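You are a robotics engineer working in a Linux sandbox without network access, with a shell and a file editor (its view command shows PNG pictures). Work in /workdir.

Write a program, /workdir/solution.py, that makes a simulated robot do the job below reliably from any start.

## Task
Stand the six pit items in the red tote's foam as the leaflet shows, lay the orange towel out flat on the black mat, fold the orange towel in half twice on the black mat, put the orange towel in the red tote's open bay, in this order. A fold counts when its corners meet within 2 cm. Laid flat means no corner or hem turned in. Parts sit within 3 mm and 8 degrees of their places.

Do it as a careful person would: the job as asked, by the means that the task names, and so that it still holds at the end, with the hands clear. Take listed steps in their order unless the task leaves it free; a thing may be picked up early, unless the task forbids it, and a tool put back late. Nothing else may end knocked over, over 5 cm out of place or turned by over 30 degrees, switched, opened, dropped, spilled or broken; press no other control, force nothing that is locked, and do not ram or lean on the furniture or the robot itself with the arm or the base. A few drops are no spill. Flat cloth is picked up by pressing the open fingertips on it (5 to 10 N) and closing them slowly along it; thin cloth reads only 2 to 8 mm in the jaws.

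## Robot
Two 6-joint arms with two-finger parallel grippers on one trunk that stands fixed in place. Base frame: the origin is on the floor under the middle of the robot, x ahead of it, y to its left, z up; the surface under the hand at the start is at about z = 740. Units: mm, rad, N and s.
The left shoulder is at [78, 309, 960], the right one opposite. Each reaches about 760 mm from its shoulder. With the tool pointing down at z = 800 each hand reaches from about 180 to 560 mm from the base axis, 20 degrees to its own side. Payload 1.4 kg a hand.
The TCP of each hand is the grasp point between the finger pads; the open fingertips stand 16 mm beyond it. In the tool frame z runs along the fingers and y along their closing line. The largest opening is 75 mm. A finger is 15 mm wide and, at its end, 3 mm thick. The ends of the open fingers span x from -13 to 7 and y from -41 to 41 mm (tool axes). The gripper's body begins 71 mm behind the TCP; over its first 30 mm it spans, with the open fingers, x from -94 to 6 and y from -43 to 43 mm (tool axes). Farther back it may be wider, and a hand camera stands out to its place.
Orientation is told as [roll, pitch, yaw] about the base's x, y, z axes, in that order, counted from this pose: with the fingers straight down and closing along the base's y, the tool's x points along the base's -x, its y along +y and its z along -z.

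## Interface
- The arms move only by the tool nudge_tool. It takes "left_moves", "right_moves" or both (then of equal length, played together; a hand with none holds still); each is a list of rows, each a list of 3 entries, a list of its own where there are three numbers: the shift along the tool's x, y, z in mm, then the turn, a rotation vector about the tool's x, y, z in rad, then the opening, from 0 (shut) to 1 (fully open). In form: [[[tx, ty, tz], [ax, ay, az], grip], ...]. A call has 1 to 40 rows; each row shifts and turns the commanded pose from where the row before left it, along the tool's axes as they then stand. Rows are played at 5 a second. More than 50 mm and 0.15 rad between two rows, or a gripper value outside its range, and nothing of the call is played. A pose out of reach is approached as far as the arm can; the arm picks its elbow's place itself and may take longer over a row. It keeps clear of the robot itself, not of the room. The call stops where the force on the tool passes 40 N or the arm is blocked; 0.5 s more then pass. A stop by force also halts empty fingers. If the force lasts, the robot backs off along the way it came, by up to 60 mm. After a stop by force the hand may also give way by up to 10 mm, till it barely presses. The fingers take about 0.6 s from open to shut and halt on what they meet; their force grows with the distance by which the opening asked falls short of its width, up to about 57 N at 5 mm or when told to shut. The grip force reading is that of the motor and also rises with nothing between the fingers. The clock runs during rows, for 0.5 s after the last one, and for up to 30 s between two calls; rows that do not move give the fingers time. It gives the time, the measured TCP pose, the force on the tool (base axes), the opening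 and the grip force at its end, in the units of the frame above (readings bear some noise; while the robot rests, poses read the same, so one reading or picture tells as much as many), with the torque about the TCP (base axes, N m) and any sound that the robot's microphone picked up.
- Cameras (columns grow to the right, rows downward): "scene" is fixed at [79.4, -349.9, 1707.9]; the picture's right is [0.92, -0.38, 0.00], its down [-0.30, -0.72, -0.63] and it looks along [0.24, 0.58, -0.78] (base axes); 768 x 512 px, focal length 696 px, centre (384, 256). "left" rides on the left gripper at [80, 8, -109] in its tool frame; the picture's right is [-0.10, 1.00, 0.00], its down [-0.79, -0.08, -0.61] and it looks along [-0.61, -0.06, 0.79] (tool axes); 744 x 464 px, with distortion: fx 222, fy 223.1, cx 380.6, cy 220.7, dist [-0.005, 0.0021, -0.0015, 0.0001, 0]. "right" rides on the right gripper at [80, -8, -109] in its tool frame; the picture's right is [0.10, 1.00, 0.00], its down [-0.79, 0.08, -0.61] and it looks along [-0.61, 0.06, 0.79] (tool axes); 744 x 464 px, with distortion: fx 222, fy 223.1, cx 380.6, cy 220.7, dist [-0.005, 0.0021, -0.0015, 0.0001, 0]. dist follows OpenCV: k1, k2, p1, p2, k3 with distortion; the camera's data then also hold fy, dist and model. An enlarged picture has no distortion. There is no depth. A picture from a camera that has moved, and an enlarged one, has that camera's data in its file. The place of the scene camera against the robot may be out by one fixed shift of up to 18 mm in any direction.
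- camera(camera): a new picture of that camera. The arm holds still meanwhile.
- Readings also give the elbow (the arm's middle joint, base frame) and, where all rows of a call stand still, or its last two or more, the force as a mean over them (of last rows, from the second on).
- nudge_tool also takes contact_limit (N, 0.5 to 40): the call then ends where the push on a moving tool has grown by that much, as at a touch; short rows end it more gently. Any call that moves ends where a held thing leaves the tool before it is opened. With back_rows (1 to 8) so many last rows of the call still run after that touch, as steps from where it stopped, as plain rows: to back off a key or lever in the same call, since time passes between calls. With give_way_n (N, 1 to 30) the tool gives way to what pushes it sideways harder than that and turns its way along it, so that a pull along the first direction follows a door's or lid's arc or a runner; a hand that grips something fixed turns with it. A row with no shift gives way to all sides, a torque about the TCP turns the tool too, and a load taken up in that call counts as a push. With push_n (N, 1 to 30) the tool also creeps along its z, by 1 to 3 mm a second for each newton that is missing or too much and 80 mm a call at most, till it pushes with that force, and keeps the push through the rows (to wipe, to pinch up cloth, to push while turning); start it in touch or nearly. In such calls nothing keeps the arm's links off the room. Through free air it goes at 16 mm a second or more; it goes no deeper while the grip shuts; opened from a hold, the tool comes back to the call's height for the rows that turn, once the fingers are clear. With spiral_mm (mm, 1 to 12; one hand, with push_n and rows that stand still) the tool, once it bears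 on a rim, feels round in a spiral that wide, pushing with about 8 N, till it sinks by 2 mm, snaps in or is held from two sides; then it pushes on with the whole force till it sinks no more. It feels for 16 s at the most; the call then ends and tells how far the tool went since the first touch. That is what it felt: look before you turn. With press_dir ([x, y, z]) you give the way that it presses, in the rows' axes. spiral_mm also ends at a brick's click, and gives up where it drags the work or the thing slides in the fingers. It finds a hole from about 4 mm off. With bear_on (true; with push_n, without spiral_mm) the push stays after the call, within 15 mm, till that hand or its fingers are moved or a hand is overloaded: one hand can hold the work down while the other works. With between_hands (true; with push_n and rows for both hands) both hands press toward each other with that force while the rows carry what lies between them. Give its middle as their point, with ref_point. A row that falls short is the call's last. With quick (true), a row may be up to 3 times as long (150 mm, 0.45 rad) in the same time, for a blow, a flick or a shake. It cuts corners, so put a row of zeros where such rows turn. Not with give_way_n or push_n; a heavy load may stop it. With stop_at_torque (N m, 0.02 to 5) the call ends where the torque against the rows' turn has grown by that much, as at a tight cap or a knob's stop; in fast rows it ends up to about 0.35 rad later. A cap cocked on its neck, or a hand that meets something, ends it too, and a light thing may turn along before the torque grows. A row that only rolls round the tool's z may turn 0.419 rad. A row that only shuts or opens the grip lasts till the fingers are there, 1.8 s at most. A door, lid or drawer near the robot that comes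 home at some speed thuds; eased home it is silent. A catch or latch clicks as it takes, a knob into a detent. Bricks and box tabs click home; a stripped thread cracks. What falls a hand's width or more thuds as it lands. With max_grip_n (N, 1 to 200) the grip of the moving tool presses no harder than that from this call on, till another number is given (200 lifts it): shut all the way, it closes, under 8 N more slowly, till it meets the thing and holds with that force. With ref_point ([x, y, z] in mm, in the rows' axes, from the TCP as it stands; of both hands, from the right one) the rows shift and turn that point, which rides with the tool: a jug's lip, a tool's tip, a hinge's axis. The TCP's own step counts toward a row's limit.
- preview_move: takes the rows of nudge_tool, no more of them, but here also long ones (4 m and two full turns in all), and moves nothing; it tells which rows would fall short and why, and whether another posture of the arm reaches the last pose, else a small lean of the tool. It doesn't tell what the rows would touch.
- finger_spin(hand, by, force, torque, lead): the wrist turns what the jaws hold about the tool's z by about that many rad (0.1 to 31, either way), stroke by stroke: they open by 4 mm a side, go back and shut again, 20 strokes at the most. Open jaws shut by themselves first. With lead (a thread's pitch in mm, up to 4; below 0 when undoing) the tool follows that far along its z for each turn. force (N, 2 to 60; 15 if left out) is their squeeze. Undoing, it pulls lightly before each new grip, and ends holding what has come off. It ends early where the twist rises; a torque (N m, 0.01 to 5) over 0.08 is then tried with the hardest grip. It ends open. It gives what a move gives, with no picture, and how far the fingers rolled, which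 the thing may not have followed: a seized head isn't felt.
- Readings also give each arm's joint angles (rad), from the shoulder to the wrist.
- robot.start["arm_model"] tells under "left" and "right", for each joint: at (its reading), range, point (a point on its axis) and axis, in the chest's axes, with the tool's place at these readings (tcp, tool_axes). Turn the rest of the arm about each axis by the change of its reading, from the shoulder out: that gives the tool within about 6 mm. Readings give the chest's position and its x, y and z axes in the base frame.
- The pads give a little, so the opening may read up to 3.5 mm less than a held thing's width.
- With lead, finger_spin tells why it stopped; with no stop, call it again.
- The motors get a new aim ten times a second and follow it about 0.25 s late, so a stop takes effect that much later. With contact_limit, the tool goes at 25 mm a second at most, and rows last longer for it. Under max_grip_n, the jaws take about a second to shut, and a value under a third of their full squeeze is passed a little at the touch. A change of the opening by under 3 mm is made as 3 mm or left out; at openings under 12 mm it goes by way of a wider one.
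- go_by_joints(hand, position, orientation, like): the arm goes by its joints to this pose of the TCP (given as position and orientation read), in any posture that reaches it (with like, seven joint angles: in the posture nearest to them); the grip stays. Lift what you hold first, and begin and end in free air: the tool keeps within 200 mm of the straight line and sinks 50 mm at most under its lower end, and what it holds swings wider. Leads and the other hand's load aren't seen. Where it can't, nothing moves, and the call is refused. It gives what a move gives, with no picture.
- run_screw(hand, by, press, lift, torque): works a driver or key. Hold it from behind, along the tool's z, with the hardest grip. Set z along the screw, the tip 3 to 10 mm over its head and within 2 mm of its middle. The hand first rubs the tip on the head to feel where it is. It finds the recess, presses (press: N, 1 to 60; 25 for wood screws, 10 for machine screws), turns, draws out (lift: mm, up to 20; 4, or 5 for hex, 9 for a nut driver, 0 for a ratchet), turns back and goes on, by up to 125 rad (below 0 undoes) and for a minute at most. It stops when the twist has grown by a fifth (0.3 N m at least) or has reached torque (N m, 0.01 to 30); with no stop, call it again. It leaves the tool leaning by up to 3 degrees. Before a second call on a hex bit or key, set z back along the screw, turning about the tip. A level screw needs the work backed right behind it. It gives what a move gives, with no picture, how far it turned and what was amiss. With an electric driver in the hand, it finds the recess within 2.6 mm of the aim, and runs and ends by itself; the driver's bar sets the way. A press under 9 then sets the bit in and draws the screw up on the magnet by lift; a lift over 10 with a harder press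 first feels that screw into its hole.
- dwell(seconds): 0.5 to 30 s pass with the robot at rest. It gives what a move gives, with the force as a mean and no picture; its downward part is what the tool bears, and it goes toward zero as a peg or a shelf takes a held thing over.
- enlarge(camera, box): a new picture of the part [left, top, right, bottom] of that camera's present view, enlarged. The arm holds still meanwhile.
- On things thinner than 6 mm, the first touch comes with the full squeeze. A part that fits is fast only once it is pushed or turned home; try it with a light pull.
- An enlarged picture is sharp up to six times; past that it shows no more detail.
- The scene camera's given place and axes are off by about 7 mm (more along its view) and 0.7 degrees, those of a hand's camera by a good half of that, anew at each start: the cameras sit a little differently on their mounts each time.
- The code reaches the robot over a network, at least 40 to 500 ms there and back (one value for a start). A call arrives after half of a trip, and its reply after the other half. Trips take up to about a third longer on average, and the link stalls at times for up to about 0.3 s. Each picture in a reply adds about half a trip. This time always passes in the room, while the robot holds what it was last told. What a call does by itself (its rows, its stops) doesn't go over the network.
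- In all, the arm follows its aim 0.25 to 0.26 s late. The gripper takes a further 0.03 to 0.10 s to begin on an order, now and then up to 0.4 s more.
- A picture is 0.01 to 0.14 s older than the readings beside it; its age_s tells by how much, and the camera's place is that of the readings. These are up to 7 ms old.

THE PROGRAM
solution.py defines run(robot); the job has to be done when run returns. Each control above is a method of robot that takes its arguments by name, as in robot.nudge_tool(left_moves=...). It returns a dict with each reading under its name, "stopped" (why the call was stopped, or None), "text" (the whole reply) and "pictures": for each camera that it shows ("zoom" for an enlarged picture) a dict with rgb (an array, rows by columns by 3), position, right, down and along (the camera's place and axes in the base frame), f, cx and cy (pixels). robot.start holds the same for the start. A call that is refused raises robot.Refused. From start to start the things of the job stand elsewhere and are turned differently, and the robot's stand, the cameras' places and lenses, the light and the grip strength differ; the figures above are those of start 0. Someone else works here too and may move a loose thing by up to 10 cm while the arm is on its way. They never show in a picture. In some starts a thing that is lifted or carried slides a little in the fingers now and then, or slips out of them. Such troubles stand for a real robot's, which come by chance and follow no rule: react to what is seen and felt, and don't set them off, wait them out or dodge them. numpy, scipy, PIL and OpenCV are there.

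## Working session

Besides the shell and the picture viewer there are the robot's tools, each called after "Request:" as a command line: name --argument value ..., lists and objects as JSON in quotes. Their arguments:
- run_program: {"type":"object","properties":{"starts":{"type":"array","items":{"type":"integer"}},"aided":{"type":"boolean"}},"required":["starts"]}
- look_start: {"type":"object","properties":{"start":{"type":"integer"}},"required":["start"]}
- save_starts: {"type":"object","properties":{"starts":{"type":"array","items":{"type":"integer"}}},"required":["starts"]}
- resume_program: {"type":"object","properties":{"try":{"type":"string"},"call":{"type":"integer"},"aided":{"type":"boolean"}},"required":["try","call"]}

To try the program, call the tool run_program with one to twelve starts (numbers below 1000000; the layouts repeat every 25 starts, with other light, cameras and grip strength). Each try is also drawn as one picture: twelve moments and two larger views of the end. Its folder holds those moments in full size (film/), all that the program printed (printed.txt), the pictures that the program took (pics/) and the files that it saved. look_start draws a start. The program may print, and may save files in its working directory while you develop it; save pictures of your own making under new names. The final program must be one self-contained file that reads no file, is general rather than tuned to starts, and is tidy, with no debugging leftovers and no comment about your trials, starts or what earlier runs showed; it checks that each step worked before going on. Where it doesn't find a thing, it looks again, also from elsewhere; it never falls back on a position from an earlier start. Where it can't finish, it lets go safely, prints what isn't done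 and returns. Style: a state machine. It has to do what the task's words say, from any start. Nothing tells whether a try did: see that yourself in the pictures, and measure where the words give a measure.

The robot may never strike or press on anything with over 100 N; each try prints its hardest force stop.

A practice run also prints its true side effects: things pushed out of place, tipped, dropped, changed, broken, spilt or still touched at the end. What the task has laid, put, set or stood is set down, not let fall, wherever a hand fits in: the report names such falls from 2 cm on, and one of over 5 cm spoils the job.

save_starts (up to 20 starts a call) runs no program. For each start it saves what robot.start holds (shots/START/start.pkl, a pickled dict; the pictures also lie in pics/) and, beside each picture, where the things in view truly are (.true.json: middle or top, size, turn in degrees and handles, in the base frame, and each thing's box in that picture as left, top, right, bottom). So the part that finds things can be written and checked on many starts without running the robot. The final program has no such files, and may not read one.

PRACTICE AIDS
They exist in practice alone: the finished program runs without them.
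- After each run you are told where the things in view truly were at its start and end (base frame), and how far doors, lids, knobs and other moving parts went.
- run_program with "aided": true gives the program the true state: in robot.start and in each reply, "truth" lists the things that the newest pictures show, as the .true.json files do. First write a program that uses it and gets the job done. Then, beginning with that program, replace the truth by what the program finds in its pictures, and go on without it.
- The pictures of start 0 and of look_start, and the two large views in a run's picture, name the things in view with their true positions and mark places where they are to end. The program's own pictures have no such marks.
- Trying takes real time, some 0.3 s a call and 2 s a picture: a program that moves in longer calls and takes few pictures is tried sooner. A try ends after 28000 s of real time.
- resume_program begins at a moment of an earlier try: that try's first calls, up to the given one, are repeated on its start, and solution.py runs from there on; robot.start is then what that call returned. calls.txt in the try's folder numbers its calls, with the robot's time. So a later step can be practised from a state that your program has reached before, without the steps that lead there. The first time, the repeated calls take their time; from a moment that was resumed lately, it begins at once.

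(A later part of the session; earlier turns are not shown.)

```bash
cd /workdir; ls; wc -l src/*.py; cat src/45_cloth.py
```

```text
dev
old
pics
runs
shots
solution.py
src
start0
    19 src/00_head.py
   181 src/10_arm.py
   179 src/20_picture.py
   306 src/25_station.py
   471 src/30_rig.py
   231 src/35_finding.py
   444 src/40_items.py
   421 src/45_cloth.py
   228 src/50_towel.py
   186 src/55_folding.py
    62 src/90_main.py
  2728 total
# ---------------------------------------------------------------- seeing and handling cloth

LONG_SIDE, SHORT_SIDE, LAYER = 400.0, 280.0, 6.0
NEAT_SIDES = (((272, 392), (296, 416)), ((132, 390), (152, 415)), ((122, 180), (152, 208)))
NEAT_CUT, NEAT_SHARE = (17, 32, 32), (0.945, 0.4, 0.18)
DIAGONAL = np.hypot(LONG_SIDE, SHORT_SIDE)
TABLE_GRID = np.stack(np.meshgrid(np.arange(-194.0, 240), np.arange(-560.0, 330)), -1)
PINCH_OPENING, PINCH_PRESS_N = 52.0, 9.0
CAREFUL, BRISK = 12, 110      # speeds, in mm a row
PLEAT = 11.0      # how much cloth a pinch at the hem draws in from the inner side
CUBE = np.array(list(itertools.product((0, -1, 1), repeat=3)))
WEDGE = np.array([place for place in itertools.product(np.arange(3, 25, 1.5), repeat=2) if length(place) < 25])
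SMOOTH_OUT = ((3, 0, 12), (8, 0, 24), (13, 0, 36), (18, 1, 48), (20, 12, 48), (20, 30, 48))
FROM_TIPS = pose([0, 0, -FINGERTIP])
NO_POINTS = np.zeros((0, 3))


def bearing(angle):
    return np.stack([np.cos(angle), np.sin(angle)], -1)


def axes(toward):
    """The level directions along a heading and to the left of it."""
    return bearing(toward + np.array([0, np.pi / 2]))


def tilted(places, toward, tilt):
    """Frames whose x runs toward a heading, tilted so that a tool that hangs in them points that way."""
    return pose(places, turn_about(2, toward) @ turn_about(1, -np.asarray(tilt)))


def choices(*values):
    return [grid.ravel() for grid in np.meshgrid(*values)]


def off_mat(places):
    return length(np.maximum(abs(places[..., :2]) - MAT_HALF, 0))


@dataclass(eq=False)
class Corner:
    """A corner of the towel's outline. Blunt is how far the cloth stays short of where its sides would meet; the doubt
    is 0 for one of the towel's own corners that lies flat, and 1 or more for the end of a fold."""
    place: np.ndarray
    inward: float
    angle: float = np.pi / 2
    blunt: float = 0.0
    doubt: float = 1.0

    def pinch_middles(self, closings):
        """For each closing direction, a place where one fingertip is well on the cloth and the other on its hem."""
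        normals = bearing(self.inward + (np.pi - self.angle) / 2 * np.array([1, -1]))
        deeper = bearing(closings) @ normals.T
        deeper *= np.where(deeper.sum(-1, keepdims=True) < 0, -1, 1)
        depths = 11 + np.maximum(11 * deeper, -PINCH_OPENING / 2 * deeper)
        return self.place + depths @ np.linalg.inv(normals).T + max(self.blunt - 4, 0) * bearing(self.inward)


def carve(pictures, points):
    """Which points are orange in all the pictures that show them, and how many pictures show each."""
    orange, views = np.ones(points.shape[:-1], bool), np.zeros(points.shape[:-1], int)
    for picture in pictures:
        pixels = picture.project(points)
        is_orange = picture.sample(picture.orange, pixels) > 0.5
        shown = picture.within(pixels) & (is_orange | (picture.sample(picture.covered, pixels) == 0))
        orange &= is_orange | ~shown
        views += shown
    return orange & (views > 0), views


class Spread:
    """What the towel covers of the table, if it is so many layers thick."""

    def __init__(self, pictures, layers=1):
        self.pictures, self.layers = pictures, layers
        orange, views = carve(pictures, at_height(TABLE_GRID, np.array([1, LAYER * layers - 1])[:, None, None]))
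        orange, views = orange.all(0), views.min(0)
        cloth = cv2.morphologyEx(np.uint8(orange), cv2.MORPH_CLOSE, np.ones((5, 5)))
        contours = cv2.findContours(cloth, cv2.RETR_EXTERNAL, cv2.CHAIN_APPROX_NONE)[0]
        contour = max(contours, key=cv2.contourArea, default=np.zeros((1, 1, 2), np.int32))
        self.area = cv2.contourArea(contour)
        self.share = self.area / (LONG_SIDE * SHORT_SIDE)
        if self.area < 2000:
            raise StepFailed("the towel is not in sight")
        cells = gaussian_filter1d(np.float64(contour[:, 0]), 1.5, axis=0, mode="wrap")
        way = np.cumsum(length(cells - np.roll(cells, 1, 0)))
        cells = np.column_stack([np.interp(np.arange(way[0], way[-1]), way, axis) for axis in cells.T])
        unseen = np.pad(np.uint8(views == 0)[1:-1, 1:-1], 1, constant_values=1)
        self.open_ended = cv2.dilate(unseen, np.ones((7, 7)))[tuple(np.int32(cells.round()).T[::-1])] > 0
        self.rim = cells + TABLE_GRID[0, 0]
        self.corners = self.find_corners()

    def shows(self, place):
        return carve(self.pictures, at_height(place + 10 * ring(8), 0.0))[1].all()

    def find_corners(self):
        def along(mm):
            return np.roll(self.rim, -mm, 0)

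        sides = np.stack([heading(along(26) - along(8)), heading(along(-26) - along(-8))], 1)
        angles = (sides[:, 0] - sides[:, 1]) % (2 * np.pi)
        sharpness = -((heading(along(16) - self.rim) - heading(along(-16) - self.rim)) % (2 * np.pi))
        unsure = maximum_filter1d(np.uint8(self.open_ended), 41, mode="wrap")
        peaks = (sharpness == maximum_filter1d(sharpness, 33, mode="wrap")) & (angles < 2.3) & (unsure == 0)
        corners = []
        for i in np.nonzero(peaks)[0]:
            angle, inward = max(angles[i], 0.8), sides[i, 1] + angles[i] / 2
            normals = bearing(inward + (np.pi - angle) / 2 * np.array([-1, 1]))
            place = np.linalg.solve(normals, np.sum(normals * [along(10)[i], along(-10)[i]], 1))
            doubt = self.crookedness(i) / 0.6 + self.shading(place + WEDGE @ axes(inward - np.pi / 4)) / 0.02 - 1.5
            corners.append(Corner(place, inward, angle, length(self.rim - place).min(), max(doubt, 0)))
        return corners

    def crookedness(self, index):
        """How far the outline round one of its points strays from a right angle."""
        before, after = (np.take(self.rim, index + way * np.arange(25), 0, mode="wrap") for way in (-1, 1))
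        both = np.vstack([before - before.mean(0), (after - after.mean(0)) @ axes(np.pi / 2)])
        return np.linalg.svd(both)[1][1] / np.sqrt(len(both))

    def shading(self, places):
        """How uneven the cloth's colour is at these places, beyond a steady slope of the light."""
        picture = max(self.pictures, key=lambda picture: picture.shows(picture.project(at_height(places, 5.0))).mean())
        shades = np.log(np.mean([picture.sample(picture.rgb, picture.project(at_height(places + 1.5 * step[:2], 5.0)))
                                 for step in CUBE[::3]], 0) + 8)
        plane = at_height(places, 1.0)
        return np.std(shades - plane @ np.linalg.lstsq(plane, shades, rcond=None)[0])

    def box(self, toward):
        """Middle, heading and sides of the tightest rectangle, told along the side that is nearest to a heading."""
        middle, sides, angle = cv2.minAreaRect(np.float32(self.rim))
        quarters = round((toward - np.radians(angle)) / (np.pi / 2))
        return np.array(middle), np.radians(angle) + quarters * np.pi / 2, np.roll(sides, quarters)

    def box_corners(self, toward):
        """The corners of that rectangle: near right, near left, far right, far left."""
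        middle, toward, sides = self.box(toward)
        ends = np.array(list(itertools.product((-1, 1), repeat=2)))
        return [Corner(place, toward + heading(-end), blunt=length(self.rim - place).min())
                for end, place in zip(ends, middle + sides / 2 * ends @ axes(toward))]

    def is_neat(self, folds, slack=0):
        """Whether this is the full rectangle of a towel that is flat, or truly folded so many times."""
        sides = np.sort(self.box(0.0)[2])
        least, most = NEAT_SIDES[folds]
        return ((least <= sides + slack).all() and (sides <= most).all() and self.share > NEAT_SHARE[folds] - slack / 300
                and max(corner.blunt for corner in self.box_corners(0.0)) < NEAT_CUT[folds] + slack)

    def handles(self):
        """The corners to choose from. An outline that nearly fills its rectangle has one at each corner of that."""
        framed = [self.corner_like(corner, 25) for corner in self.box_corners(0.0)]
        if self.is_neat(0, slack=8):
            return [replace(corner, doubt=min(corner.doubt, 0.5)) for corner in framed]
        full = self.area > 0.88 * self.box(0.0)[2].prod()
        return self.corners + [corner for corner in framed if full and corner.blunt < 30 and corner not in self.corners]

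    def confirmed_by(self, picture):
        """The outline as one more picture trims it, if that shows the towel still in its place."""
        trimmed = Spread(self.pictures + [picture], self.layers)
        if np.sum(length(self.rim[:, None] - trimmed.rim[::5]).min(1) > 8 + 4 * self.layers) > 80:
            raise StepFailed("the towel has been moved")
        return trimmed

    def corner_like(self, corner, within):
        """This outline's corner that best answers to an expected one; that one itself if none is made out."""
        near = [each for each in self.corners
                if length(each.place - corner.place) < within and np.cos(each.inward - corner.inward) > 0.7]
        return min(near, key=lambda each: length(each.place - corner.place) + within / 3 * min(each.doubt, 1), default=corner)


class ClothHands:
    """The rig's hands at work on the towel. Poses are those of the fingertips. A hand that holds cloth is kept
    turned as it took hold, but for a bend that reach and room ask for."""

    def __init__(self, rig):
        self.rig = rig
        self.wanted, self.bend, self.flaps, self.planned = {}, {}, {}, {}

    def tips(self, hand):
        return (self.rig.tool(hand) @ inverse(FROM_TIPS))[:3, 3]

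    def span(self):
        return length(self.tips("left") - self.tips("right"))

    def flap(self, hand):
        """Where the held corner comes to lie, from the fingertips."""
        return self.wanted[hand][:2, :3] @ self.flaps[hand]

    def strain(self, hand, points):
        """How near these places of the fingertips are to the end of the arm's reach, or to a shoulder."""
        distance, other = (length((points - self.rig.root(each))[..., :2]) for each in (hand, OTHER[hand]))
        easy = np.interp(points[..., 2], (0, 25, 100, 300, 500), (580, 655, 700, 730, 690))
        return (np.maximum(distance - easy, 0) / 30) ** 3 + (np.maximum(235 - np.minimum(distance, other), 0) / 30) ** 2

    def posture(self, hand, points):
        """Rough joint angles for these places of the fingertips, with the hand leaning out as far as it has to."""
        way = points - self.rig.root(hand)
        tool, arm = WRIST_LINK + WRIST_TO_TCP[2] + FINGERTIP, UPPER_ARM + FOREARM[2]
        play = np.arccos(np.clip((length(way) ** 2 + tool ** 2 - arm ** 2) / (2 * tool * length(way)), -1, 1))
        lean = np.maximum(np.arccos(-unit(way)[..., 2]) - play, 0.3)
        return self.rig.solve(hand, pose(points, tool_turn(heading(way), lean)) @ FROM_TIPS)[0]

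    def jostle(self, places):
        """How much the arms are in each other's way with the fingertips at these places; one without a place rests."""
        rig = self.rig
        left, right = (self.posture(hand, places[hand]) if hand in places else rig.solve(hand, rig.rest_pose(hand))[0]
                       for hand in HANDS)
        return (np.maximum(50 - rig.arms_apart("left", left, right), 0) / 25) ** 2

    def awkwardness(self, hand, poses, opening):
        """How near poses bring the arm to the ends of its joints, to obstacles and to the other arm."""
        rig = self.rig
        q, margin = rig.solve(hand, poses @ FROM_TIPS)
        points, radii = rig.body(hand, q, opening + 5)
        room = np.minimum(rig.distance(points, ("towel", "table")) - 6, points[..., 2] + 100 * (radii < 1) - 4)
        crowding = rig.crowding(hand, q) if opening else 0.1 * np.maximum(25 - rig.arms_apart(hand, q, self.planned[OTHER[hand]]), 0)
        return (60 * np.maximum(0.08 - margin, 0) + 3 * np.maximum(0.25 - margin, 0)
                + 0.3 * np.maximum(radii - room, 0).max(-1) + crowding)

    def ease(self, hand, poses, bends=np.zeros(3), steps=(0.48, 0.32, 0.16, 0.08), opening=0):
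        """Bends poses as little as reach and room ask; tells them, their bends and their costs."""
        for step in steps:
            trials = bends[..., None, :] + step * CUBE + np.zeros((len(poses), 1, 1))
            turns = from_rotvec(trials.reshape(-1, 3)).reshape(len(poses), -1, 3, 3)
            bent = pose(poses[:, None, :3, 3], turns @ poses[:, None, :3, :3])
            costs = 1.5 * length(trials) ** 2 + self.awkwardness(hand, bent, opening)
            best = np.arange(len(poses)), costs.argmin(1)
            bends = trials[best]
        return bent[best], bends, costs[best]

    def view(self, place, distance):
        """An enlarged picture of the towel, from the free hand that is best placed to look at this place."""
        rig = self.rig
        hand = min(HANDS, key=lambda hand: abs(np.log(length(rig.root(hand)[:2] - place) / 400)) + NEVER * rig.holds(hand))
        if not rig.holds(OTHER[hand]):
            rig.rest(OTHER[hand])
        rig.go(hand, rig.viewpoint(hand, at_height(place, 0.0), distance, gaze=0.2), opening=0)
        if rig.width(hand) > 2 * NO_LAYER:
            rig.load[hand] = NO_POINTS
            raise StepFailed("the towel clings to the fingers")
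        return rig.look(hand, at_height(Spread([rig.look(hand)]).rim, 0.0))

    def survey(self, place, layers=1):
        """The whole outline of the towel; looks again where a part of it is hidden."""
        pictures = []
        for distance in (440, 360, 300):
            pictures.append(self.view(place, distance / layers ** 0.35))
            spread = Spread(pictures, layers)
            unknown = spread.open_ended
            for hand in filter(self.rig.holds, HANDS):
                unknown = unknown & (length(spread.rim - self.tips(hand)[:2]) > 110)
            if unknown.sum() < 12:
                break
            place = spread.rim[gaussian_filter1d(np.float32(unknown), 25, mode="wrap").argmax()]
        self.rig.blocks["towel"] = Heap(cv2.convexHull(np.float32(spread.rim))[:, 0], 40.0)
        return spread

    def pinch_pose(self, hand, corner, closing=None):
        """The best pose for pinching a corner, closing along the given heading if it can, and its cost. Fingers that
        point toward the towel's body have to turn less against the cloth when they reach out with it."""
        rig = self.rig
        azimuth, lean = choices(np.radians(np.arange(0, 360, 10)) + (closing or 0), np.radians(np.arange(-18, 50, 6)))
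        poses = pose(at_height(corner.pinch_middles(azimuth + np.pi / 2), 0.0), tool_turn(azimuth, lean))
        costs = rig.pose_costs(hand, shifted(poses @ FROM_TIPS, 8 * UP), PINCH_OPENING, spare=("towel",))
        if closing is not None:
            costs += 2 * abs(np.cos(azimuth - closing)) + 1.2 * (1 - lean * np.cos(azimuth - corner.inward))
        costs += rig.crowding(hand, rig.solve(hand, shifted(poses @ FROM_TIPS, 60 * UP))[0])
        return poses[costs.argmin()], costs.min()

    def choose_grip(self, hand, frames, opening):
        """The pose within these frames, closing along their x, that is the easiest to take in the first of them
        and to keep in the others; and its cost."""
        side, lean, yaw = map(np.radians, choices([-90, 90], np.arange(-72, 73, 6), [-24, -12, 0, 12, 24]))
        poses = pose(frames[0, :3, 3], turn_about(2, yaw) @ frames[0, :3, :3] @ tool_turn(side, lean))
        costs = self.awkwardness(hand, poses, opening) + 8 * yaw ** 2 + 0.4 * lean ** 2
        few = costs.argsort()[:20]
        grips = inverse(frames[0]) @ poses[few]
        costs = costs[few] + sum(self.ease(hand, frame @ grips)[2] for frame in frames[1:])
        return grips[costs.argmin()], costs.min()

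    def hover(self, hand, goal, opening=PINCH_OPENING):
        """Goes above a pose, more upright and nodding, so that the camera sees the mat past the fingers; but no
        farther than lets it see that place past the shoulder plate."""
        nods = turn_about(0, 0.65 * goal[2, 1]) @ turn_about(1, np.arange(0, 0.7, 0.1) - max(0.35 + np.arcsin(goal[2, 0]), 0))
        above = shifted(goal, at_height(-70 * abs(goal[2, 1]) * goal[:2, 2], 95.0)) @ pose(np.zeros(3), nods)
        tools = self.ease(hand, above, opening=opening)[0] @ FROM_TIPS
        sights, plate = np.linspace((tools @ camera_mount(hand))[:, :3, 3], goal[:3, 3], 40), self.rig.obstacles()["trunk"]
        room = corner_distance(plate.across(sights), sights[..., 2] - plate.top).min(0)
        self.rig.go(hand, tools[np.minimum(room, 5).argmax()], opening=opening)

    def pinch(self, hand, corner, closing=None):
        """Looks closely at a corner and pinches it; follows it if it has moved, and tries again if it escapes."""
        for _ in range(4):
            goal, cost = self.pinch_pose(hand, corner, closing)
            if cost >= NEVER:
                break
            self.hover(hand, goal)
            spread = Spread([self.rig.look(hand)])
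            if spread.shows(corner.place) and length(spread.rim - corner.place).min() > corner.blunt + 10:
                corner, last = spread.corner_like(corner, 120), corner
                if corner is last:
                    break
                continue
            corner = spread.corner_like(corner, 20)
            goal[:2, 3] = corner.pinch_middles(heading(goal[:3, 1]))
            if self.pinch_at(hand, goal):
                flap = (corner.place - goal[:2, 3]) @ goal[:2, :3]
                self.flaps[hand] = flap + [0, np.copysign(PLEAT, flap[1]), 0]
                return
        raise StepFailed(f"the {hand} hand does not get the towel's corner")

    def pinch_edge(self, corners):
        """Gets a corner into each hand, the farther one first; that hand makes room for the other."""
        rig, along = self.rig, heading(corners["left"].place - corners["right"].place)
        second, first = sorted(HANDS, key=lambda hand: length(corners[hand].place - rig.root(hand)[:2]) + NEVER * rig.holds(hand))
        if not rig.holds(first):
            self.pinch(first, corners[first], along)
        apart = self.tips(first)[:2] - corners[second].place
        if length(apart) < 170:
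            aside = unit(unit(apart) + 0.5 * unit(rig.root(first) - rig.root(second))[:2])
            self.sweep({first: [at_height(np.clip(corners[second].place + 190 * aside, -MAT_HALF, MAT_HALF), 70.0)]})
        self.pinch(second, corners[second], along)

    def poise(self, hand, goal, opening):
        """Brings the open fingers exactly over a pose."""
        self.rig.move(hand, shifted(goal @ FROM_TIPS, 40 * UP), opening=opening)
        self.rig.look(hand)
        self.rig.settle(hand, shifted(goal @ FROM_TIPS, 22 * UP), within=1.5, tries=3)

    def pinch_at(self, hand, goal):
        """Presses the open fingertips on the cloth, closes them and lifts a little; tells whether they hold a pleat.
        Cloth that slides under a fingertip may end the call as a thing that has left the tool; then it goes on."""
        rig = self.rig
        self.poise(hand, goal, PINCH_OPENING)
        touching = shifted(rig.aim[hand], (LAYER / 2 - self.tips(hand)[2]) * UP)
        forces = PINCH_PRESS_N * np.interp(np.arange(21), (-1, 3, 16, 20), (0, 1, 1.15, 0))
        way = [touching, *pressing_aims(hand, touching, forces), *between(touching, shifted(touching, 35 * UP), 12)]
        openings, row = np.interp(np.arange(len(way)), (5, 16), (PINCH_OPENING, 0)), 0
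        for _ in range(3):
            lead = between(rig.aim[hand], way[row], 7)[:-1]
            stopped = rig.play({hand: lead + way[row:]}, {hand: np.pad(openings[row:], (len(lead), 0), "edge")}, max_grip_n=200)
            if not stopped or "left the tool" not in stopped:
                break
            row = np.argmax(openings <= max(rig.width(hand), 0))
        if stopped or rig.width(hand) < NO_LAYER:
            rig.grip(hand, PINCH_OPENING)
            rig.let_go(hand)
            return False
        self.take_hold(hand, goal)
        return True

    def take_hold(self, hand, goal):
        """Notes that the hand has shut on the towel at a pose, and checks it."""
        self.rig.load[hand] = NO_POINTS
        self.rig.hang_free(hand)
        self.wanted[hand] = shifted(goal, self.tips(hand)[2] * UP - goal[2, 3] * UP)
        self.bend[hand], self.flaps[hand] = np.zeros((2, 3))
        self.check_holds()

    def check_holds(self):
        for hand in HANDS:
            if self.rig.load[hand] is not None and not self.rig.holds(hand):
                raise StepFailed(f"the {hand} hand does not hold the towel")

    def steer(self, ways, speed=15):
        """Takes the holding fingertips through equally many poses for each hand; tells their last poses. Careful moves
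        make up for the sag that the arms have at their start."""
        rig, aims, last = self.rig, {hand: [] for hand in ways}, {}
        sags = {hand: np.clip((rig.aim[hand] - rig.read(hand))[2, 3], -20, 30) * (speed <= CAREFUL) * UP for hand in ways}
        self.planned = {hand: rig.joints(hand) for hand in HANDS}
        for goals in zip(*ways.values()):
            count = max(len(between(self.wanted[hand], goal, 45, 0.25)) for hand, goal in zip(ways, goals))
            for hand, goal in zip(ways, goals):
                for share in np.arange(1, count + 1) / count:
                    wanted = twisted(self.wanted[hand], share * twist_between(self.wanted[hand], goal))
                    (last[hand],), self.bend[hand], _ = self.ease(hand, wanted[None], self.bend[hand], (0.2, 0.08, 0.04))
                    q = solve_joints(hand, rig.calibration.reading_for(hand, shifted(last[hand], sags[hand]) @ FROM_TIPS))[0]
                    self.planned[hand] = np.clip(q, JOINT_LOW + 0.02, JOINT_HIGH - 0.02)
                    aims[hand].append(link_frames(hand, self.planned[hand])[6])
                self.wanted[hand] = goal
        rig.pass_through(aims, speed, slack=80)
        self.check_holds()
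        return last

    def sweep(self, ways, speed=35):
        """Takes the holding fingertips through places. Two hands turn with the line between them, one with its arm."""
        places = {hand: np.vstack([self.wanted[hand][:3, 3], way]) for hand, way in ways.items()}
        yaws = {hand: heading(way - places.get(OTHER[hand], self.rig.root(hand))) for hand, way in places.items()}
        return self.steer({hand: pose(way, turn_about(2, yaws[hand][1:] - yaws[hand][0]) @ self.wanted[hand][:3, :3])
                           for hand, way in ways.items()}, speed)

    def stretch(self):
        """Holds the towel up between both hands and draws it taut; tells the fingertips' distance."""
        along = unit(self.rig.root("left") - self.rig.root("right"))
        wanted = self.span() - 70
        while wanted < DIAGONAL and self.span() > wanted - 28:
            wanted += 40 if self.span() > wanted - 18 else 22
            self.sweep({hand: [[-40, 0, 410] + SIDE[hand] * wanted / 2 * along] for hand in HANDS})
        return self.span()

    def lay(self, ways, speed=48):
        """Lets the towel hang still at the first places. Its lowest part lands briskly, or it would roll under."""
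        self.sweep({hand: [at_height((self.tips(hand) + way[0]) / 2, 0.9 * max(self.tips(hand)[2], way[0, 2])), way[0]]
                    for hand, way in ways.items()})
        self.rig.call("dwell", seconds=1.0)
        self.sweep({hand: way[1:2] for hand, way in ways.items()}, speed)
        self.sweep({hand: way[2:] for hand, way in ways.items()}, speed=22)

    def slip_off(self, towards, steps):
        """Lets go in steps, each a distance toward the hand's heading, a rise and an opening; then rises clear."""
        rig = self.rig
        ahead, rise, openings = np.transpose(steps)
        shifts = {hand: at_height(ahead[:, None] * bearing(toward), rise) for hand, toward in towards.items()}
        rig.play({hand: shifted(rig.aim[hand], shifts[hand] @ rig.calibration.base[:3, :3]) for hand in towards},
                 dict.fromkeys(towards, openings))
        for hand in towards:
            rig.load[hand], self.wanted[hand] = None, shifted(self.wanted[hand], shifts[hand][-1])
        self.sweep({hand: [self.wanted[hand][:3, 3] + (100 - rise[-1]) * UP] for hand in towards})

    def release(self, *hands):
        """Opens the fingers slowly, so that the inner one stays and the outer one strokes the corner out."""
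        self.slip_off({hand: heading(self.wanted[hand][:3, 1] * self.flaps[hand][1]) for hand in hands}, SMOOTH_OUT)
```

```bash
cd /workdir; cat src/50_towel.py
```

```text
# ---------------------------------------------------------------- laying the towel flat

HEM = 30.0
DEPTHS = {SHORT_SIDE: LONG_SIDE, LONG_SIDE: SHORT_SIDE, DIAGONAL: 250.0}      # how far the towel extends from such a line
SEARCH_PLACES = ((0, 0), (0, -300), (0, 220), (-150, 0))
FOR_PINCHING = np.array([(-155, -230), (165, 260)])      # lower and upper bounds of a part of the table
FOR_CLOTH = np.array([(-245, -255), (210, 300)])


def astray(places, bounds):
    return (length(places[..., :2] - np.clip(places[..., :2], *bounds)) / 12) ** 2


@dataclass
class Edge:
    """A line on the table, or many: its middle, and the heading across it that leads away from the robot."""
    middle: np.ndarray
    away: float

    @classmethod
    def grid(cls, xs, ys, degrees):
        x, y, away = choices(xs, ys, np.radians(degrees))
        return cls(np.column_stack([x, y]), away)

    def __getitem__(self, index):
        return Edge(self.middle[index], self.away[index])

    @property
    def along(self):
        """Heading from the right hand's end to the left one's."""
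        return self.away + np.pi / 2

    def mark(self, hand, span, ahead=0.0, z=0.0):
        beside = SIDE[hand] * span / 2 * bearing(self.along)
        return at_height(self.middle + beside + np.asarray(ahead)[..., None] * bearing(self.away), z)

    def marks(self, span, *steps):
        """Each hand's marks for steps given as distance beyond the line, and height."""
        return {hand: np.array([self.mark(hand, span, *step) for step in steps]) for hand in HANDS}


class Spreader:
    """States that lay the towel flat. However it is held, a corner hangs lowest, and that lies free once the towel is
    drawn over the mat. So round by round the hands get from the heap to one corner, to two, and to those of an edge.
    Taken by the free corners of an edge, the towel is laid out toward the robot."""

    def __init__(self, rig, cloth, then):
        self.rig, self.cloth, self.then = rig, cloth, then
        self.edge = self.width = self.spread = self.corners = self.held = None
        self.kept, self.let_go = {}, []
        self.rounds = self.repeats = self.misses = 0
        self.chance = np.random.default_rng(0)
        self.turned_back = self.done = False

    def burden(self, ways):
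        """How hard it is for the hands to go these ways, and how near the hem hangs to other things at their start."""
        ends = [way[0] for way in ways.values()]
        room = self.rig.distance(at_height(np.linspace(ends[0], ends[-1], 9), 45.0), ("table", "towel", "rim", "foam")).min(0)
        return sum(self.cloth.strain(hand, way).max(0) for hand, way in ways.items()) + (np.maximum(28 - room, 0) / 15) ** 2

    def begin(self):
        """Chooses which edge of the flat towel faces the robot, and where."""
        plans = []
        for away, width, depth in ((0, LONG_SIDE, SHORT_SIDE), (90, SHORT_SIDE, LONG_SIDE)):
            lines = Edge.grid(np.arange(-40.0, 11, 5), np.arange(-40.0, 41, 5), [away])
            edges = Edge(lines.middle - (depth / 2 + 15) * bearing(lines.away), lines.away)
            costs = (self.burden(edges.marks(width - 2 * HEM, (depth + 35, depth), (HEM, 15))) + depth / 200
                     + sum((off_mat(ends).max(0) / 8) ** 2 for ends in edges.marks(width, (0, 0), (depth, 0)).values())
                     + length(lines.middle) / 30)
            plans.append((costs.min(), edges[costs.argmin()], width))
        _, self.edge, self.width = min(plans, key=lambda plan: plan[0])
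        return self.inspect

    def inspect(self):
        self.misses += 1
        self.spread = self.cloth.survey(np.array(SEARCH_PLACES[(self.misses - 1) % len(SEARCH_PLACES)]))
        self.misses = 0
        slack = min(2 * self.repeats, 6)
        self.done = not self.kept and self.spread.is_neat(0, slack) and off_mat(self.spread.rim).max() < 15 + slack
        if self.done or self.rounds >= 40:
            return self.then if self.done else None
        self.rounds += 1
        return self.choose

    def choose(self):
        """Two corners if they are worth it, or else one to hang the towel from."""
        rig, spread = self.rig, self.spread
        grasps = self.grasps([corner for corner in spread.handles()
                              if all(length(corner.place - kept.place) > 70 for kept in self.kept.values())])
        grasps += [(0.0, hand, corner, rig.joints(hand)) for hand, corner in self.kept.items()]
        grasps = grasps or self.grasps([Corner(place, heading(spread.rim.mean(0) - place), 2.3, 15.0, 9.0)
                                        for place in spread.rim[::60]])
        if not grasps:
            raise StepFailed("no hand reaches the towel")
        _, hand, corner, _ = min(grasps, key=lambda grasp: grasp[0] + self.risk(grasp[2]) + 2 * self.was_held(grasp[2]))
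        plans = [(3 + 5 * spread.share + self.risk(corner), self.trail, {hand: corner})]
        leftward = unit(rig.root("left") - rig.root("right"))[:2]
        for (cost, hand, left, q), (more, other, right, other_q) in itertools.product(grasps, repeat=2):
            line = left.place - right.place
            if (hand, other) == HANDS and length(line) > 70 and unit(line) @ leftward > -0.35:
                plans.append((cost + more + self.pair_cost(left, right) + 0.03 * max(50 - rig.arms_apart(hand, q, other_q), 0),
                              self.take_pair, {hand: left, other: right}))
        _, state, self.corners = min(plans, key=lambda plan: plan[0])
        return state

    def grasps(self, corners):
        """The cost, hand, corner and posture of each pinch that can be made."""
        pinches = [(*self.cloth.pinch_pose(hand, corner), hand, corner) for hand in HANDS for corner in corners]
        return [(cost / 2, hand, corner, self.rig.solve(hand, goal @ FROM_TIPS)[0])
                for goal, cost, hand, corner in pinches if cost < NEVER]

    def risk(self, corner):
        return 3 * min(corner.doubt, 1) + 0.1 * corner.doubt + self.chance.uniform(0, 0.3 + self.rounds / 20)

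    def was_held(self, corner):
        return any(length(corner.place - place) < 45 for place in self.let_go)

    def extents(self, left, right):
        """How far the towel lies beyond the line through two corners, and how far on the robot's side of it."""
        beyond = (self.spread.rim - left.place) @ axes(heading(right.place - left.place))[1]
        return beyond.max(), -beyond.min()

    def pair_cost(self, left, right):
        """How unlike the wanted edge two corners are. It is a free hem, and shares one corner with any other line."""
        beyond, before = self.extents(left, right)
        again = self.was_held(left) + self.was_held(right)
        if self.held == self.width:
            history = (0, 1.5, 1.5 * self.turned_back + 0.7 * self.repeats)[again] + 2 * (before > beyond)
        else:
            history = (3 * bool(self.held), 0, 4)[again]
        return (self.risk(left) + self.risk(right) + min(beyond / 50, before / 50, 2) + history
                + abs(length(left.place - right.place) - self.width) / 200)

    def free_hands(self):
        """Lets go of a kept corner that is not among the chosen ones."""
        for hand, corner in self.kept.items():
            if self.corners.get(hand) is not corner:
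                self.cloth.release(hand)
        self.kept = {}

    def trail(self):
        """Hangs the towel from a corner and draws it out to its length, with an end in the reach of each hand."""
        rig, cloth = self.rig, self.cloth
        (hand, corner), = self.corners.items()
        self.free_hands()
        rig.rest(OTHER[hand])
        if not rig.holds(hand):
            cloth.pinch(hand, corner)
        steps = (-60, 470), (220, 200), (370, 25)
        lines = Edge.grid(np.arange(-120.0, 121, 20), np.arange(-200.0, 201, 20), np.arange(0, 360, 12))
        ways, ends = ({hand: lines.marks(0, *marks)[hand]} for marks in (steps, [(-10, 0), (380, 0)]))
        costs = (self.burden(ways) + astray(1.2 * ends[hand], FOR_PINCHING).max(0) + cloth.jostle(ways).max(0)
                 + np.min([cloth.strain(each, ends[hand][0]) + cloth.strain(OTHER[each], ends[hand][1]) for each in HANDS], 0))
        self.held, self.repeats = None, 0
        return self.lay_down({hand: ways[hand][:, costs.argmin()]})

    def take_pair(self):
        """Pinched cloth stays face up, so the held hem lands flat only with the towel on the side where it lay."""
        left, right = self.corners.values()
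        self.free_hands()
        kept = any(map(self.rig.holds, HANDS))
        self.cloth.pinch_edge(self.corners)
        span = self.cloth.stretch()
        held = min(DEPTHS, key=lambda line: abs(line - 2.5 * HEM - span))
        self.held, self.repeats = held, (self.repeats + 1) * (held == self.held)
        beyond, before = self.extents(left, right)
        clean = (held == self.width and not kept and max(left.doubt, right.doubt) < 1.5 and before < 35
                 and length(left.place - right.place) > self.width - 70)
        self.turned_back = not clean and (kept or beyond > before)
        return self.lay_out if clean else self.draw_out

    def draw_out(self):
        """Lays the towel down away from the robot, so that the corners that hang lowest come to lie in reach."""
        cloth, span = self.cloth, self.cloth.span() - 10
        sure = [hand for hand in HANDS if self.corners[hand].doubt < 1]
        drawn = DEPTHS[self.held] - 25 - 45 * self.turned_back + 25 * (len(sure) < 2)
        steps = (-60, drawn + 65), (0.4 * drawn, 0.55 * drawn), (drawn, 25)
        lines = Edge.grid(np.arange(-180.0, 61, 15), np.arange(-225.0, 151, 15), np.arange(-45, 121, 15))
        ways, hem = lines.marks(span, *steps), lines.marks(130 if self.held == DIAGONAL else span + 70, (0, 0))
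        turn = wrap(lines.along - heading(self.rig.root("left") - self.rig.root("right")))
        costs = (self.burden(ways) + cloth.jostle(ways).max(0) + length(lines.middle - 0.85 * self.edge.middle) / 200 + (turn / 1.2) ** 4
                 + sum(astray(ways[hand][-1], FOR_PINCHING) + astray(hem[hand][0], FOR_CLOTH) for hand in HANDS))
        if self.held == self.width or not sure:
            sequels = {(): {hand: hem[hand][0] for hand in HANDS}}
        else:
            sequels = {(hand,): {hand: ways[hand][-1], OTHER[hand]: hem[hand][0]} for hand in sure}
        totals = {keepers: costs + cloth.jostle(places) / 3 + sum(3 * self.corners[hand].doubt for hand in keepers)
                  + sum(cloth.strain(hand, place) + astray(place, FOR_PINCHING) for hand, place in places.items())
                  for keepers, places in sequels.items()}
        keepers = min(totals, key=lambda keepers: totals[keepers].min())
        return self.lay_down({hand: way[:, totals[keepers].argmin()] for hand, way in ways.items()}, keepers)

    def lay_out(self):
        """The far hem has to land beyond its place: cloth that is pushed rolls under."""
        depth = DEPTHS[self.width]
        steps = (depth + 35, depth - 15), (depth - 100, depth - 145), (HEM - 10, 22)
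        return self.lay_down(self.edge.marks(self.cloth.span() - 8, *steps))

    def lay_down(self, ways, keepers=()):
        """Lays the towel along the ways and lets go, but for a corner that is needed again."""
        cloth = self.cloth
        cloth.lay(ways, BRISK)
        places = {hand: cloth.tips(hand)[:2] + cloth.flap(hand) for hand in ways}
        self.let_go = list(places.values())
        self.kept = {hand: replace(self.corners[hand], place=places[hand], doubt=self.corners[hand].doubt + 0.2) for hand in keepers}
        cloth.release(*set(ways) - set(keepers))
        return self.inspect

    def recover(self):
        """Lowers what the hands hold onto the middle of the mat, or else where they are."""
        rig, cloth = self.rig, self.cloth
        self.held, self.kept, self.let_go = None, {}, []
        rig.blocks.pop("towel", None)
        holders = [hand for hand in HANDS if rig.holds(hand)]
        try:
            for hand in set(HANDS) - set(holders):
                rig.let_go(hand)
                rig.rest(hand)
            for hand in holders:
                cloth.take_hold(hand, rig.tool(hand) @ inverse(FROM_TIPS))
            top = max((cloth.tips(hand)[2] for hand in holders), default=0)
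            if top > 70:
                beside = unit(rig.root("left") - rig.root("right")) * min(cloth.span() / 2, 110)
                cloth.sweep({hand: at_height(SIDE[hand] * beside, np.array([top, 45])) for hand in holders})
        finally:
            for hand in holders:
                rig.let_go(hand)
        return self.inspect
```

```bash
cd /workdir; cat src/55_folding.py; cat src/90_main.py
```

```text
# ---------------------------------------------------------------- folding the towel and stowing it

LAY_UNDER = ((-50, 280), (80, 135), (150, 80), (135, 90))
BRING_DOWN = ((13, 45), (3, 26))
PRE_SHEAR = {"left": 5.0, "right": 12.0}      # the second fold pushes the upper layer out at the right end
TWO_LAYERS = 5.6
HEM_PINCH, HEM_LANDING = np.array([(19.0, -45.0), (-37.0, -47.0)])      # from a corner, along and across the towel
ARC = ((15, 50, 0), (60, 110, 0), (130, 145, -0.2), (200, 125, -0.4))
LAND = ((55, 70), (25, 48), (0, 33))
DRAGGED = 14.0      # how far the lower half follows the end that is lifted
PINCH_TILT, LANDING_TILT = 0.175, -0.44
ROLL_OUT = ((1, 0, 12), (3, 0, 24), (6, 0, 36), (12, 0, 45), (22, 2, 45), (32, 10, 45), (35, 30, 45), (30, 65, 45))
BACK_OUT = ((3, 3, 18), (6, 6, 26), (9, 9, 34), (12, 12, 42), (0, 14, 42), (-12, 22, 42), (-20, 50, 42), (-20, 80, 42))
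RIDGE_OPENING, RIDGE_TILT, SCOOP_TILT = 55.0, 0.78, 1.05


class Folder:
    """States that fold the flat towel twice and put it in the bay. For the first fold it is lifted by its near hem,
    the far hem is laid down under it, and the held corners are brought back onto that. For the second, one end is
    pinched against a finger that stands on the mat, and carried over."""

    def __init__(self, rig):
        self.rig, self.cloth = rig, ClothHands(rig)
        self.spreader = Spreader(rig, self.cloth, self.take_hem)
        self.begin = self.spreader.begin
        self.spread = self.place = self.toward = self.line = self.hand = self.grip = self.mates = self.mate = None
        self.folds = 0
        self.done = False

    def undone(self):
        steps = ["lay the towel flat", "fold the towel", "fold the towel again", "put the towel in the bay"]
        return steps[self.spreader.done + self.folds + self.done:]

    @property
    def layers(self):
        return 2 ** self.folds

    def take_hem(self):
        spread, self.folds = self.spreader.spread, 0
        right, left = (spread.corner_like(corner, 20) for corner in spread.box_corners(0.0)[:2])
        self.cloth.pinch_edge({"left": left, "right": right})
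        return self.lay_under

    def lay_under(self):
        """Lays the lower half down away from the robot, as well in line with the bay as the hands reach."""
        span = LONG_SIDE - sum(abs(self.cloth.flap(hand)[1]) for hand in HANDS) - 4
        lines = Edge.grid(np.arange(-165.0, -34, 5), np.arange(-25.0, 26, 5), [0])
        ends = np.array([lines.mark(hand, LONG_SIDE + 20) for hand in HANDS])
        cramped = np.maximum(170 - self.rig.obstacles()["trunk"].across(ends).min(0), 0)
        costs = (self.spreader.burden(lines.marks(span, *LAY_UNDER, (0, 0))) + abs(lines.middle - [-80, 0]).sum(1) / 150
                 + np.sum((off_mat(ends) / 12) ** 2, 0) + (cramped / 50) ** 2)
        self.line = lines[costs.argmin()]
        self.cloth.lay(self.line.marks(span, *LAY_UNDER), BRISK)
        return self.find_mates

    def find_mates(self):
        """Brings the held corners back step by step, till each hand's camera has the lower corner in view."""
        rig, cloth = self.rig, self.cloth
        for _ in range(7):
            self.mates, ways = {}, {}
            for hand in HANDS:
                guess = Corner(cloth.wanted[hand][:2, 3] + cloth.flap(hand) - [75, 0], -SIDE[hand] * np.pi / 4)
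                mate = Spread([rig.look(hand)]).corner_like(guess, 70)
                ways[hand] = [at_height(np.maximum(mate.place - cloth.flap(hand) + [40, 0], FOR_PINCHING[0]), 62.0)]
                if mate is not guess:
                    self.mates[hand] = mate
            cloth.sweep(ways, CAREFUL)
            if len(self.mates) == 2:
                return self.bring_down
        raise StepFailed("the lower corners are not in sight")

    def bring_down(self):
        """Brings the held corners down on the lower ones, which are looked at anew on the way."""
        rig, cloth = self.rig, self.cloth
        for short, z in BRING_DOWN:
            self.mates = {hand: Spread([rig.look(hand)]).corner_like(mate, 30) for hand, mate in self.mates.items()}
            last = cloth.sweep({hand: [at_height(mate.place - cloth.flap(hand) + [short, PRE_SHEAR[hand]], z)]
                                for hand, mate in self.mates.items()}, CAREFUL)
        for hand in HANDS:
            rig.settle(hand, last[hand] @ FROM_TIPS, within=3, tries=1)
        cloth.release(*HANDS)
        self.place, self.folds = sum(mate.place for mate in self.mates.values()) / 2 + [SHORT_SIDE / 4, 0], 1
        return self.check_folds

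    def check_folds(self):
        """A fold whose corners do not meet has a larger outline than it should."""
        self.spread = self.cloth.survey(self.place, self.layers)
        self.place, self.toward, _ = self.spread.box(np.pi / 2)
        if not self.spread.is_neat(self.folds):
            self.folds = 0
            raise StepFailed("the corners of the fold do not meet")
        return self.take_ridge if self.folds == 2 else self.take_end

    def choose_hand(self, frames, opening):
        """Takes the hand for which the way through the frames is easier over the first, and looks at the towel again."""
        grips = {hand: self.cloth.choose_grip(hand, np.array(frames), opening) for hand in HANDS}
        self.hand = min(HANDS, key=lambda hand: grips[hand][1])
        self.grip = grips[self.hand][0]
        self.rig.rest(OTHER[self.hand])
        self.cloth.hover(self.hand, frames[0] @ self.grip, opening)
        self.spread = self.spread.confirmed_by(self.rig.look(self.hand))
        return self.hand

    def end_frame(self, through, ahead, z, tilt):
        """A frame by the towel's end that is nearer to the tote, on the line along the towel through a place."""
        along, beside = axes(self.toward) @ (self.spread.rim - through).T
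        end = np.percentile(along[abs(beside) < 18], 15)
        return tilted(at_height(through + (end + ahead) * bearing(self.toward), z), self.toward, tilt)

    def take_end(self):
        cloth = self.cloth
        corner, mate = (self.spread.corner_like(corner, 25) for corner in self.spread.box_corners(self.toward)[1::2])
        self.mate = replace(mate, place=mate.place - DRAGGED * bearing(self.toward))
        through, landing = [corner.place, self.mate.place] + [HEM_PINCH, HEM_LANDING] @ axes(self.toward)
        hand = self.choose_hand([self.end_frame(through, HEM_PINCH[0], 0, PINCH_TILT),
                                 tilted(at_height(landing, 35), self.toward, LANDING_TILT)], PINCH_OPENING)
        if not cloth.pinch_at(hand, self.end_frame(through, HEM_PINCH[0], 0, PINCH_TILT) @ self.grip):
            raise StepFailed("the fingers did not get the towel's end")
        if self.rig.width(hand) < TWO_LAYERS:
            cloth.sweep({hand: [at_height(cloth.wanted[hand][:2, 3], 18)]}, CAREFUL)
            cloth.slip_off({hand: self.toward + np.pi}, SMOOTH_OUT)
            raise StepFailed("the fingers got only the upper layer")
        return self.carry_over

    def carry_over(self):
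        """Brings the held end down on the other one, which is looked at anew on the way, and lets it roll out."""
        rig, cloth, hand = self.rig, self.cloth, self.hand
        ahead, z, tilt = np.transpose(ARC)
        places = at_height(cloth.tips(hand)[:2] + ahead[:, None] * bearing(self.toward), z)
        cloth.steer({hand: tilted(places, self.toward, tilt) @ self.grip})
        for short, z in LAND:
            self.mate = Spread([rig.look(hand)], self.layers).corner_like(self.mate, 25)
            place = at_height(self.mate.place + (HEM_LANDING - [short, 0]) @ axes(self.toward), z)
            last = cloth.steer({hand: [tilted(place, self.toward, LANDING_TILT) @ self.grip]}, CAREFUL)
        rig.settle(hand, last[hand] @ FROM_TIPS, within=2, tries=2)
        cloth.slip_off({hand: self.toward}, ROLL_OUT)
        self.place, self.folds = self.mate.place - [95, 65] @ axes(self.toward), 2
        return self.check_folds

    def way_to_bay(self):
        """Frames that draw the package by its ridge over the rim and to the far end of the bay."""
        bay = self.rig.calibration.tote @ flat_pose(*BAY_MIDDLE, np.pi / 2)
        return bay @ tilted([(240, 0, 40), (180, 0, 62), (60, 0, 62), (-30, 0, 50), (-72, 0, 30), (-72, 0, 16)], 0.0, RIDGE_TILT)

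    def ridge_frame(self):
        """Where the open fingertips are when the lower one lies under the bulge of the second fold."""
        return self.end_frame(self.place, *RIDGE_OPENING / 2 * bearing(SCOOP_TILT), SCOOP_TILT)

    def take_ridge(self):
        """Slides one finger along the mat up to the ridge and closes the other down on it."""
        rig, cloth = self.rig, self.cloth
        hand = self.choose_hand([self.ridge_frame(), *self.way_to_bay()[1::2]], RIDGE_OPENING)
        goal, back = self.ridge_frame() @ self.grip, at_height(-22 * bearing(self.toward), 0.0)
        cloth.poise(hand, shifted(goal, back), RIDGE_OPENING)
        rig.lower(hand, shifted(goal @ FROM_TIPS, back - 3 * UP))
        rig.shift(hand, -1.5 * back, speed=5, contact_limit=20)
        openings = np.linspace(RIDGE_OPENING, 0, 10)[[*range(1, 10), -1, -1]]
        to_lower_finger = -np.sign(goal[2, 1]) * goal[:3, 1] @ rig.calibration.base[:3, :3]
        rig.play({hand: shifted(rig.aim[hand], (RIDGE_OPENING - openings)[:, None] / 2 * to_lower_finger)}, {hand: openings})
        rig.shift(hand, back + 40 * UP, speed=12)
        cloth.take_hold(hand, goal)
        return self.draw_into_bay

    def draw_into_bay(self):
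        self.cloth.steer({self.hand: self.way_to_bay()[:2] @ self.grip})
        self.rig.look(self.hand)
        frames = self.way_to_bay()
        self.cloth.steer({self.hand: frames[2:] @ self.grip})
        toward = heading(frames[-1, :3, 0])
        self.cloth.slip_off({self.hand: toward}, BACK_OUT)
        self.place = frames[-1, :2, 3] + 75 * bearing(toward)
        return self.check_bay

    def check_bay(self):
        rig = self.rig
        rig.blocks.pop("towel", None)
        self.spread = self.cloth.survey(self.place, self.layers)
        rim = carry(inverse(rig.calibration.tote), at_height(self.spread.rim, 0.0))[:, :2]
        if (abs(rim - BAY_MIDDLE) > BAY_HALF + 5).any():
            raise StepFailed("the towel is not all in the bay")
        self.done = True
        return None

    def recover(self):
        state = self.spreader.recover()
        return self.check_folds if self.folds else state
# ---------------------------------------------------------------- the state machine

class Settler:
    """States that find the mat and the tote and calibrate the hands' cameras."""

    def __init__(self, rig):
        self.rig = rig
        self.done = False

    def undone(self):
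        return [] if self.done else ["find the mat and the tote"]

    def begin(self):
        rig = self.rig
        if not rig.calibrate([rig.snapshot(camera) for camera in ("scene",) + HANDS]):
            raise StepFailed("no picture shows the mat and the tote")
        return self.look_at_fingers

    def look_at_fingers(self):
        rig = self.rig
        for hand in HANDS:
            tips = np.vstack([finger_points(rig.width(hand), side)[:24] for side in (1, -1)])
            rig.calibration.see_fingers(rig.look(hand, carry(rig.tool(hand), tips)), rig.width(hand))
        self.done = True
        return None

    def recover(self):
        """Raises the hands a little, for another view."""
        rig = self.rig
        rig.play({hand: between(rig.aim[hand], shifted(rig.aim[hand], 40 * UP), 20) for hand in HANDS})
        return self.begin


def run_states(machine, patience):
    """Steps through a machine's states; after a failed step it goes on with the machine's recovery."""
    state = machine.begin
    while state is not None and patience > 0:
        try:
            state = state()
        except StepFailed as failure:
            print(f"Setback: {failure}.")
            state, patience = machine.recover, patience - 1


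def free_hands(rig):
    for hand in HANDS if rig.calibration is not None else ():
        try:
            rig.let_go(hand)
        except StepFailed as failure:
            print(f"Setback: {failure}.")


def run(robot):
    rig = Rig(robot)
    machines = [(Settler(rig), 4), (Packer(rig), 30), (Folder(rig), 20)]
    for machine, patience in machines:
        run_states(machine, patience)
        if machine.undone():
            free_hands(rig)
            break
    undone = [step for machine, _ in machines for step in machine.undone()]
    print("Not done: " + "; ".join(undone) + "." if undone else "The pit kit is packed.")
```

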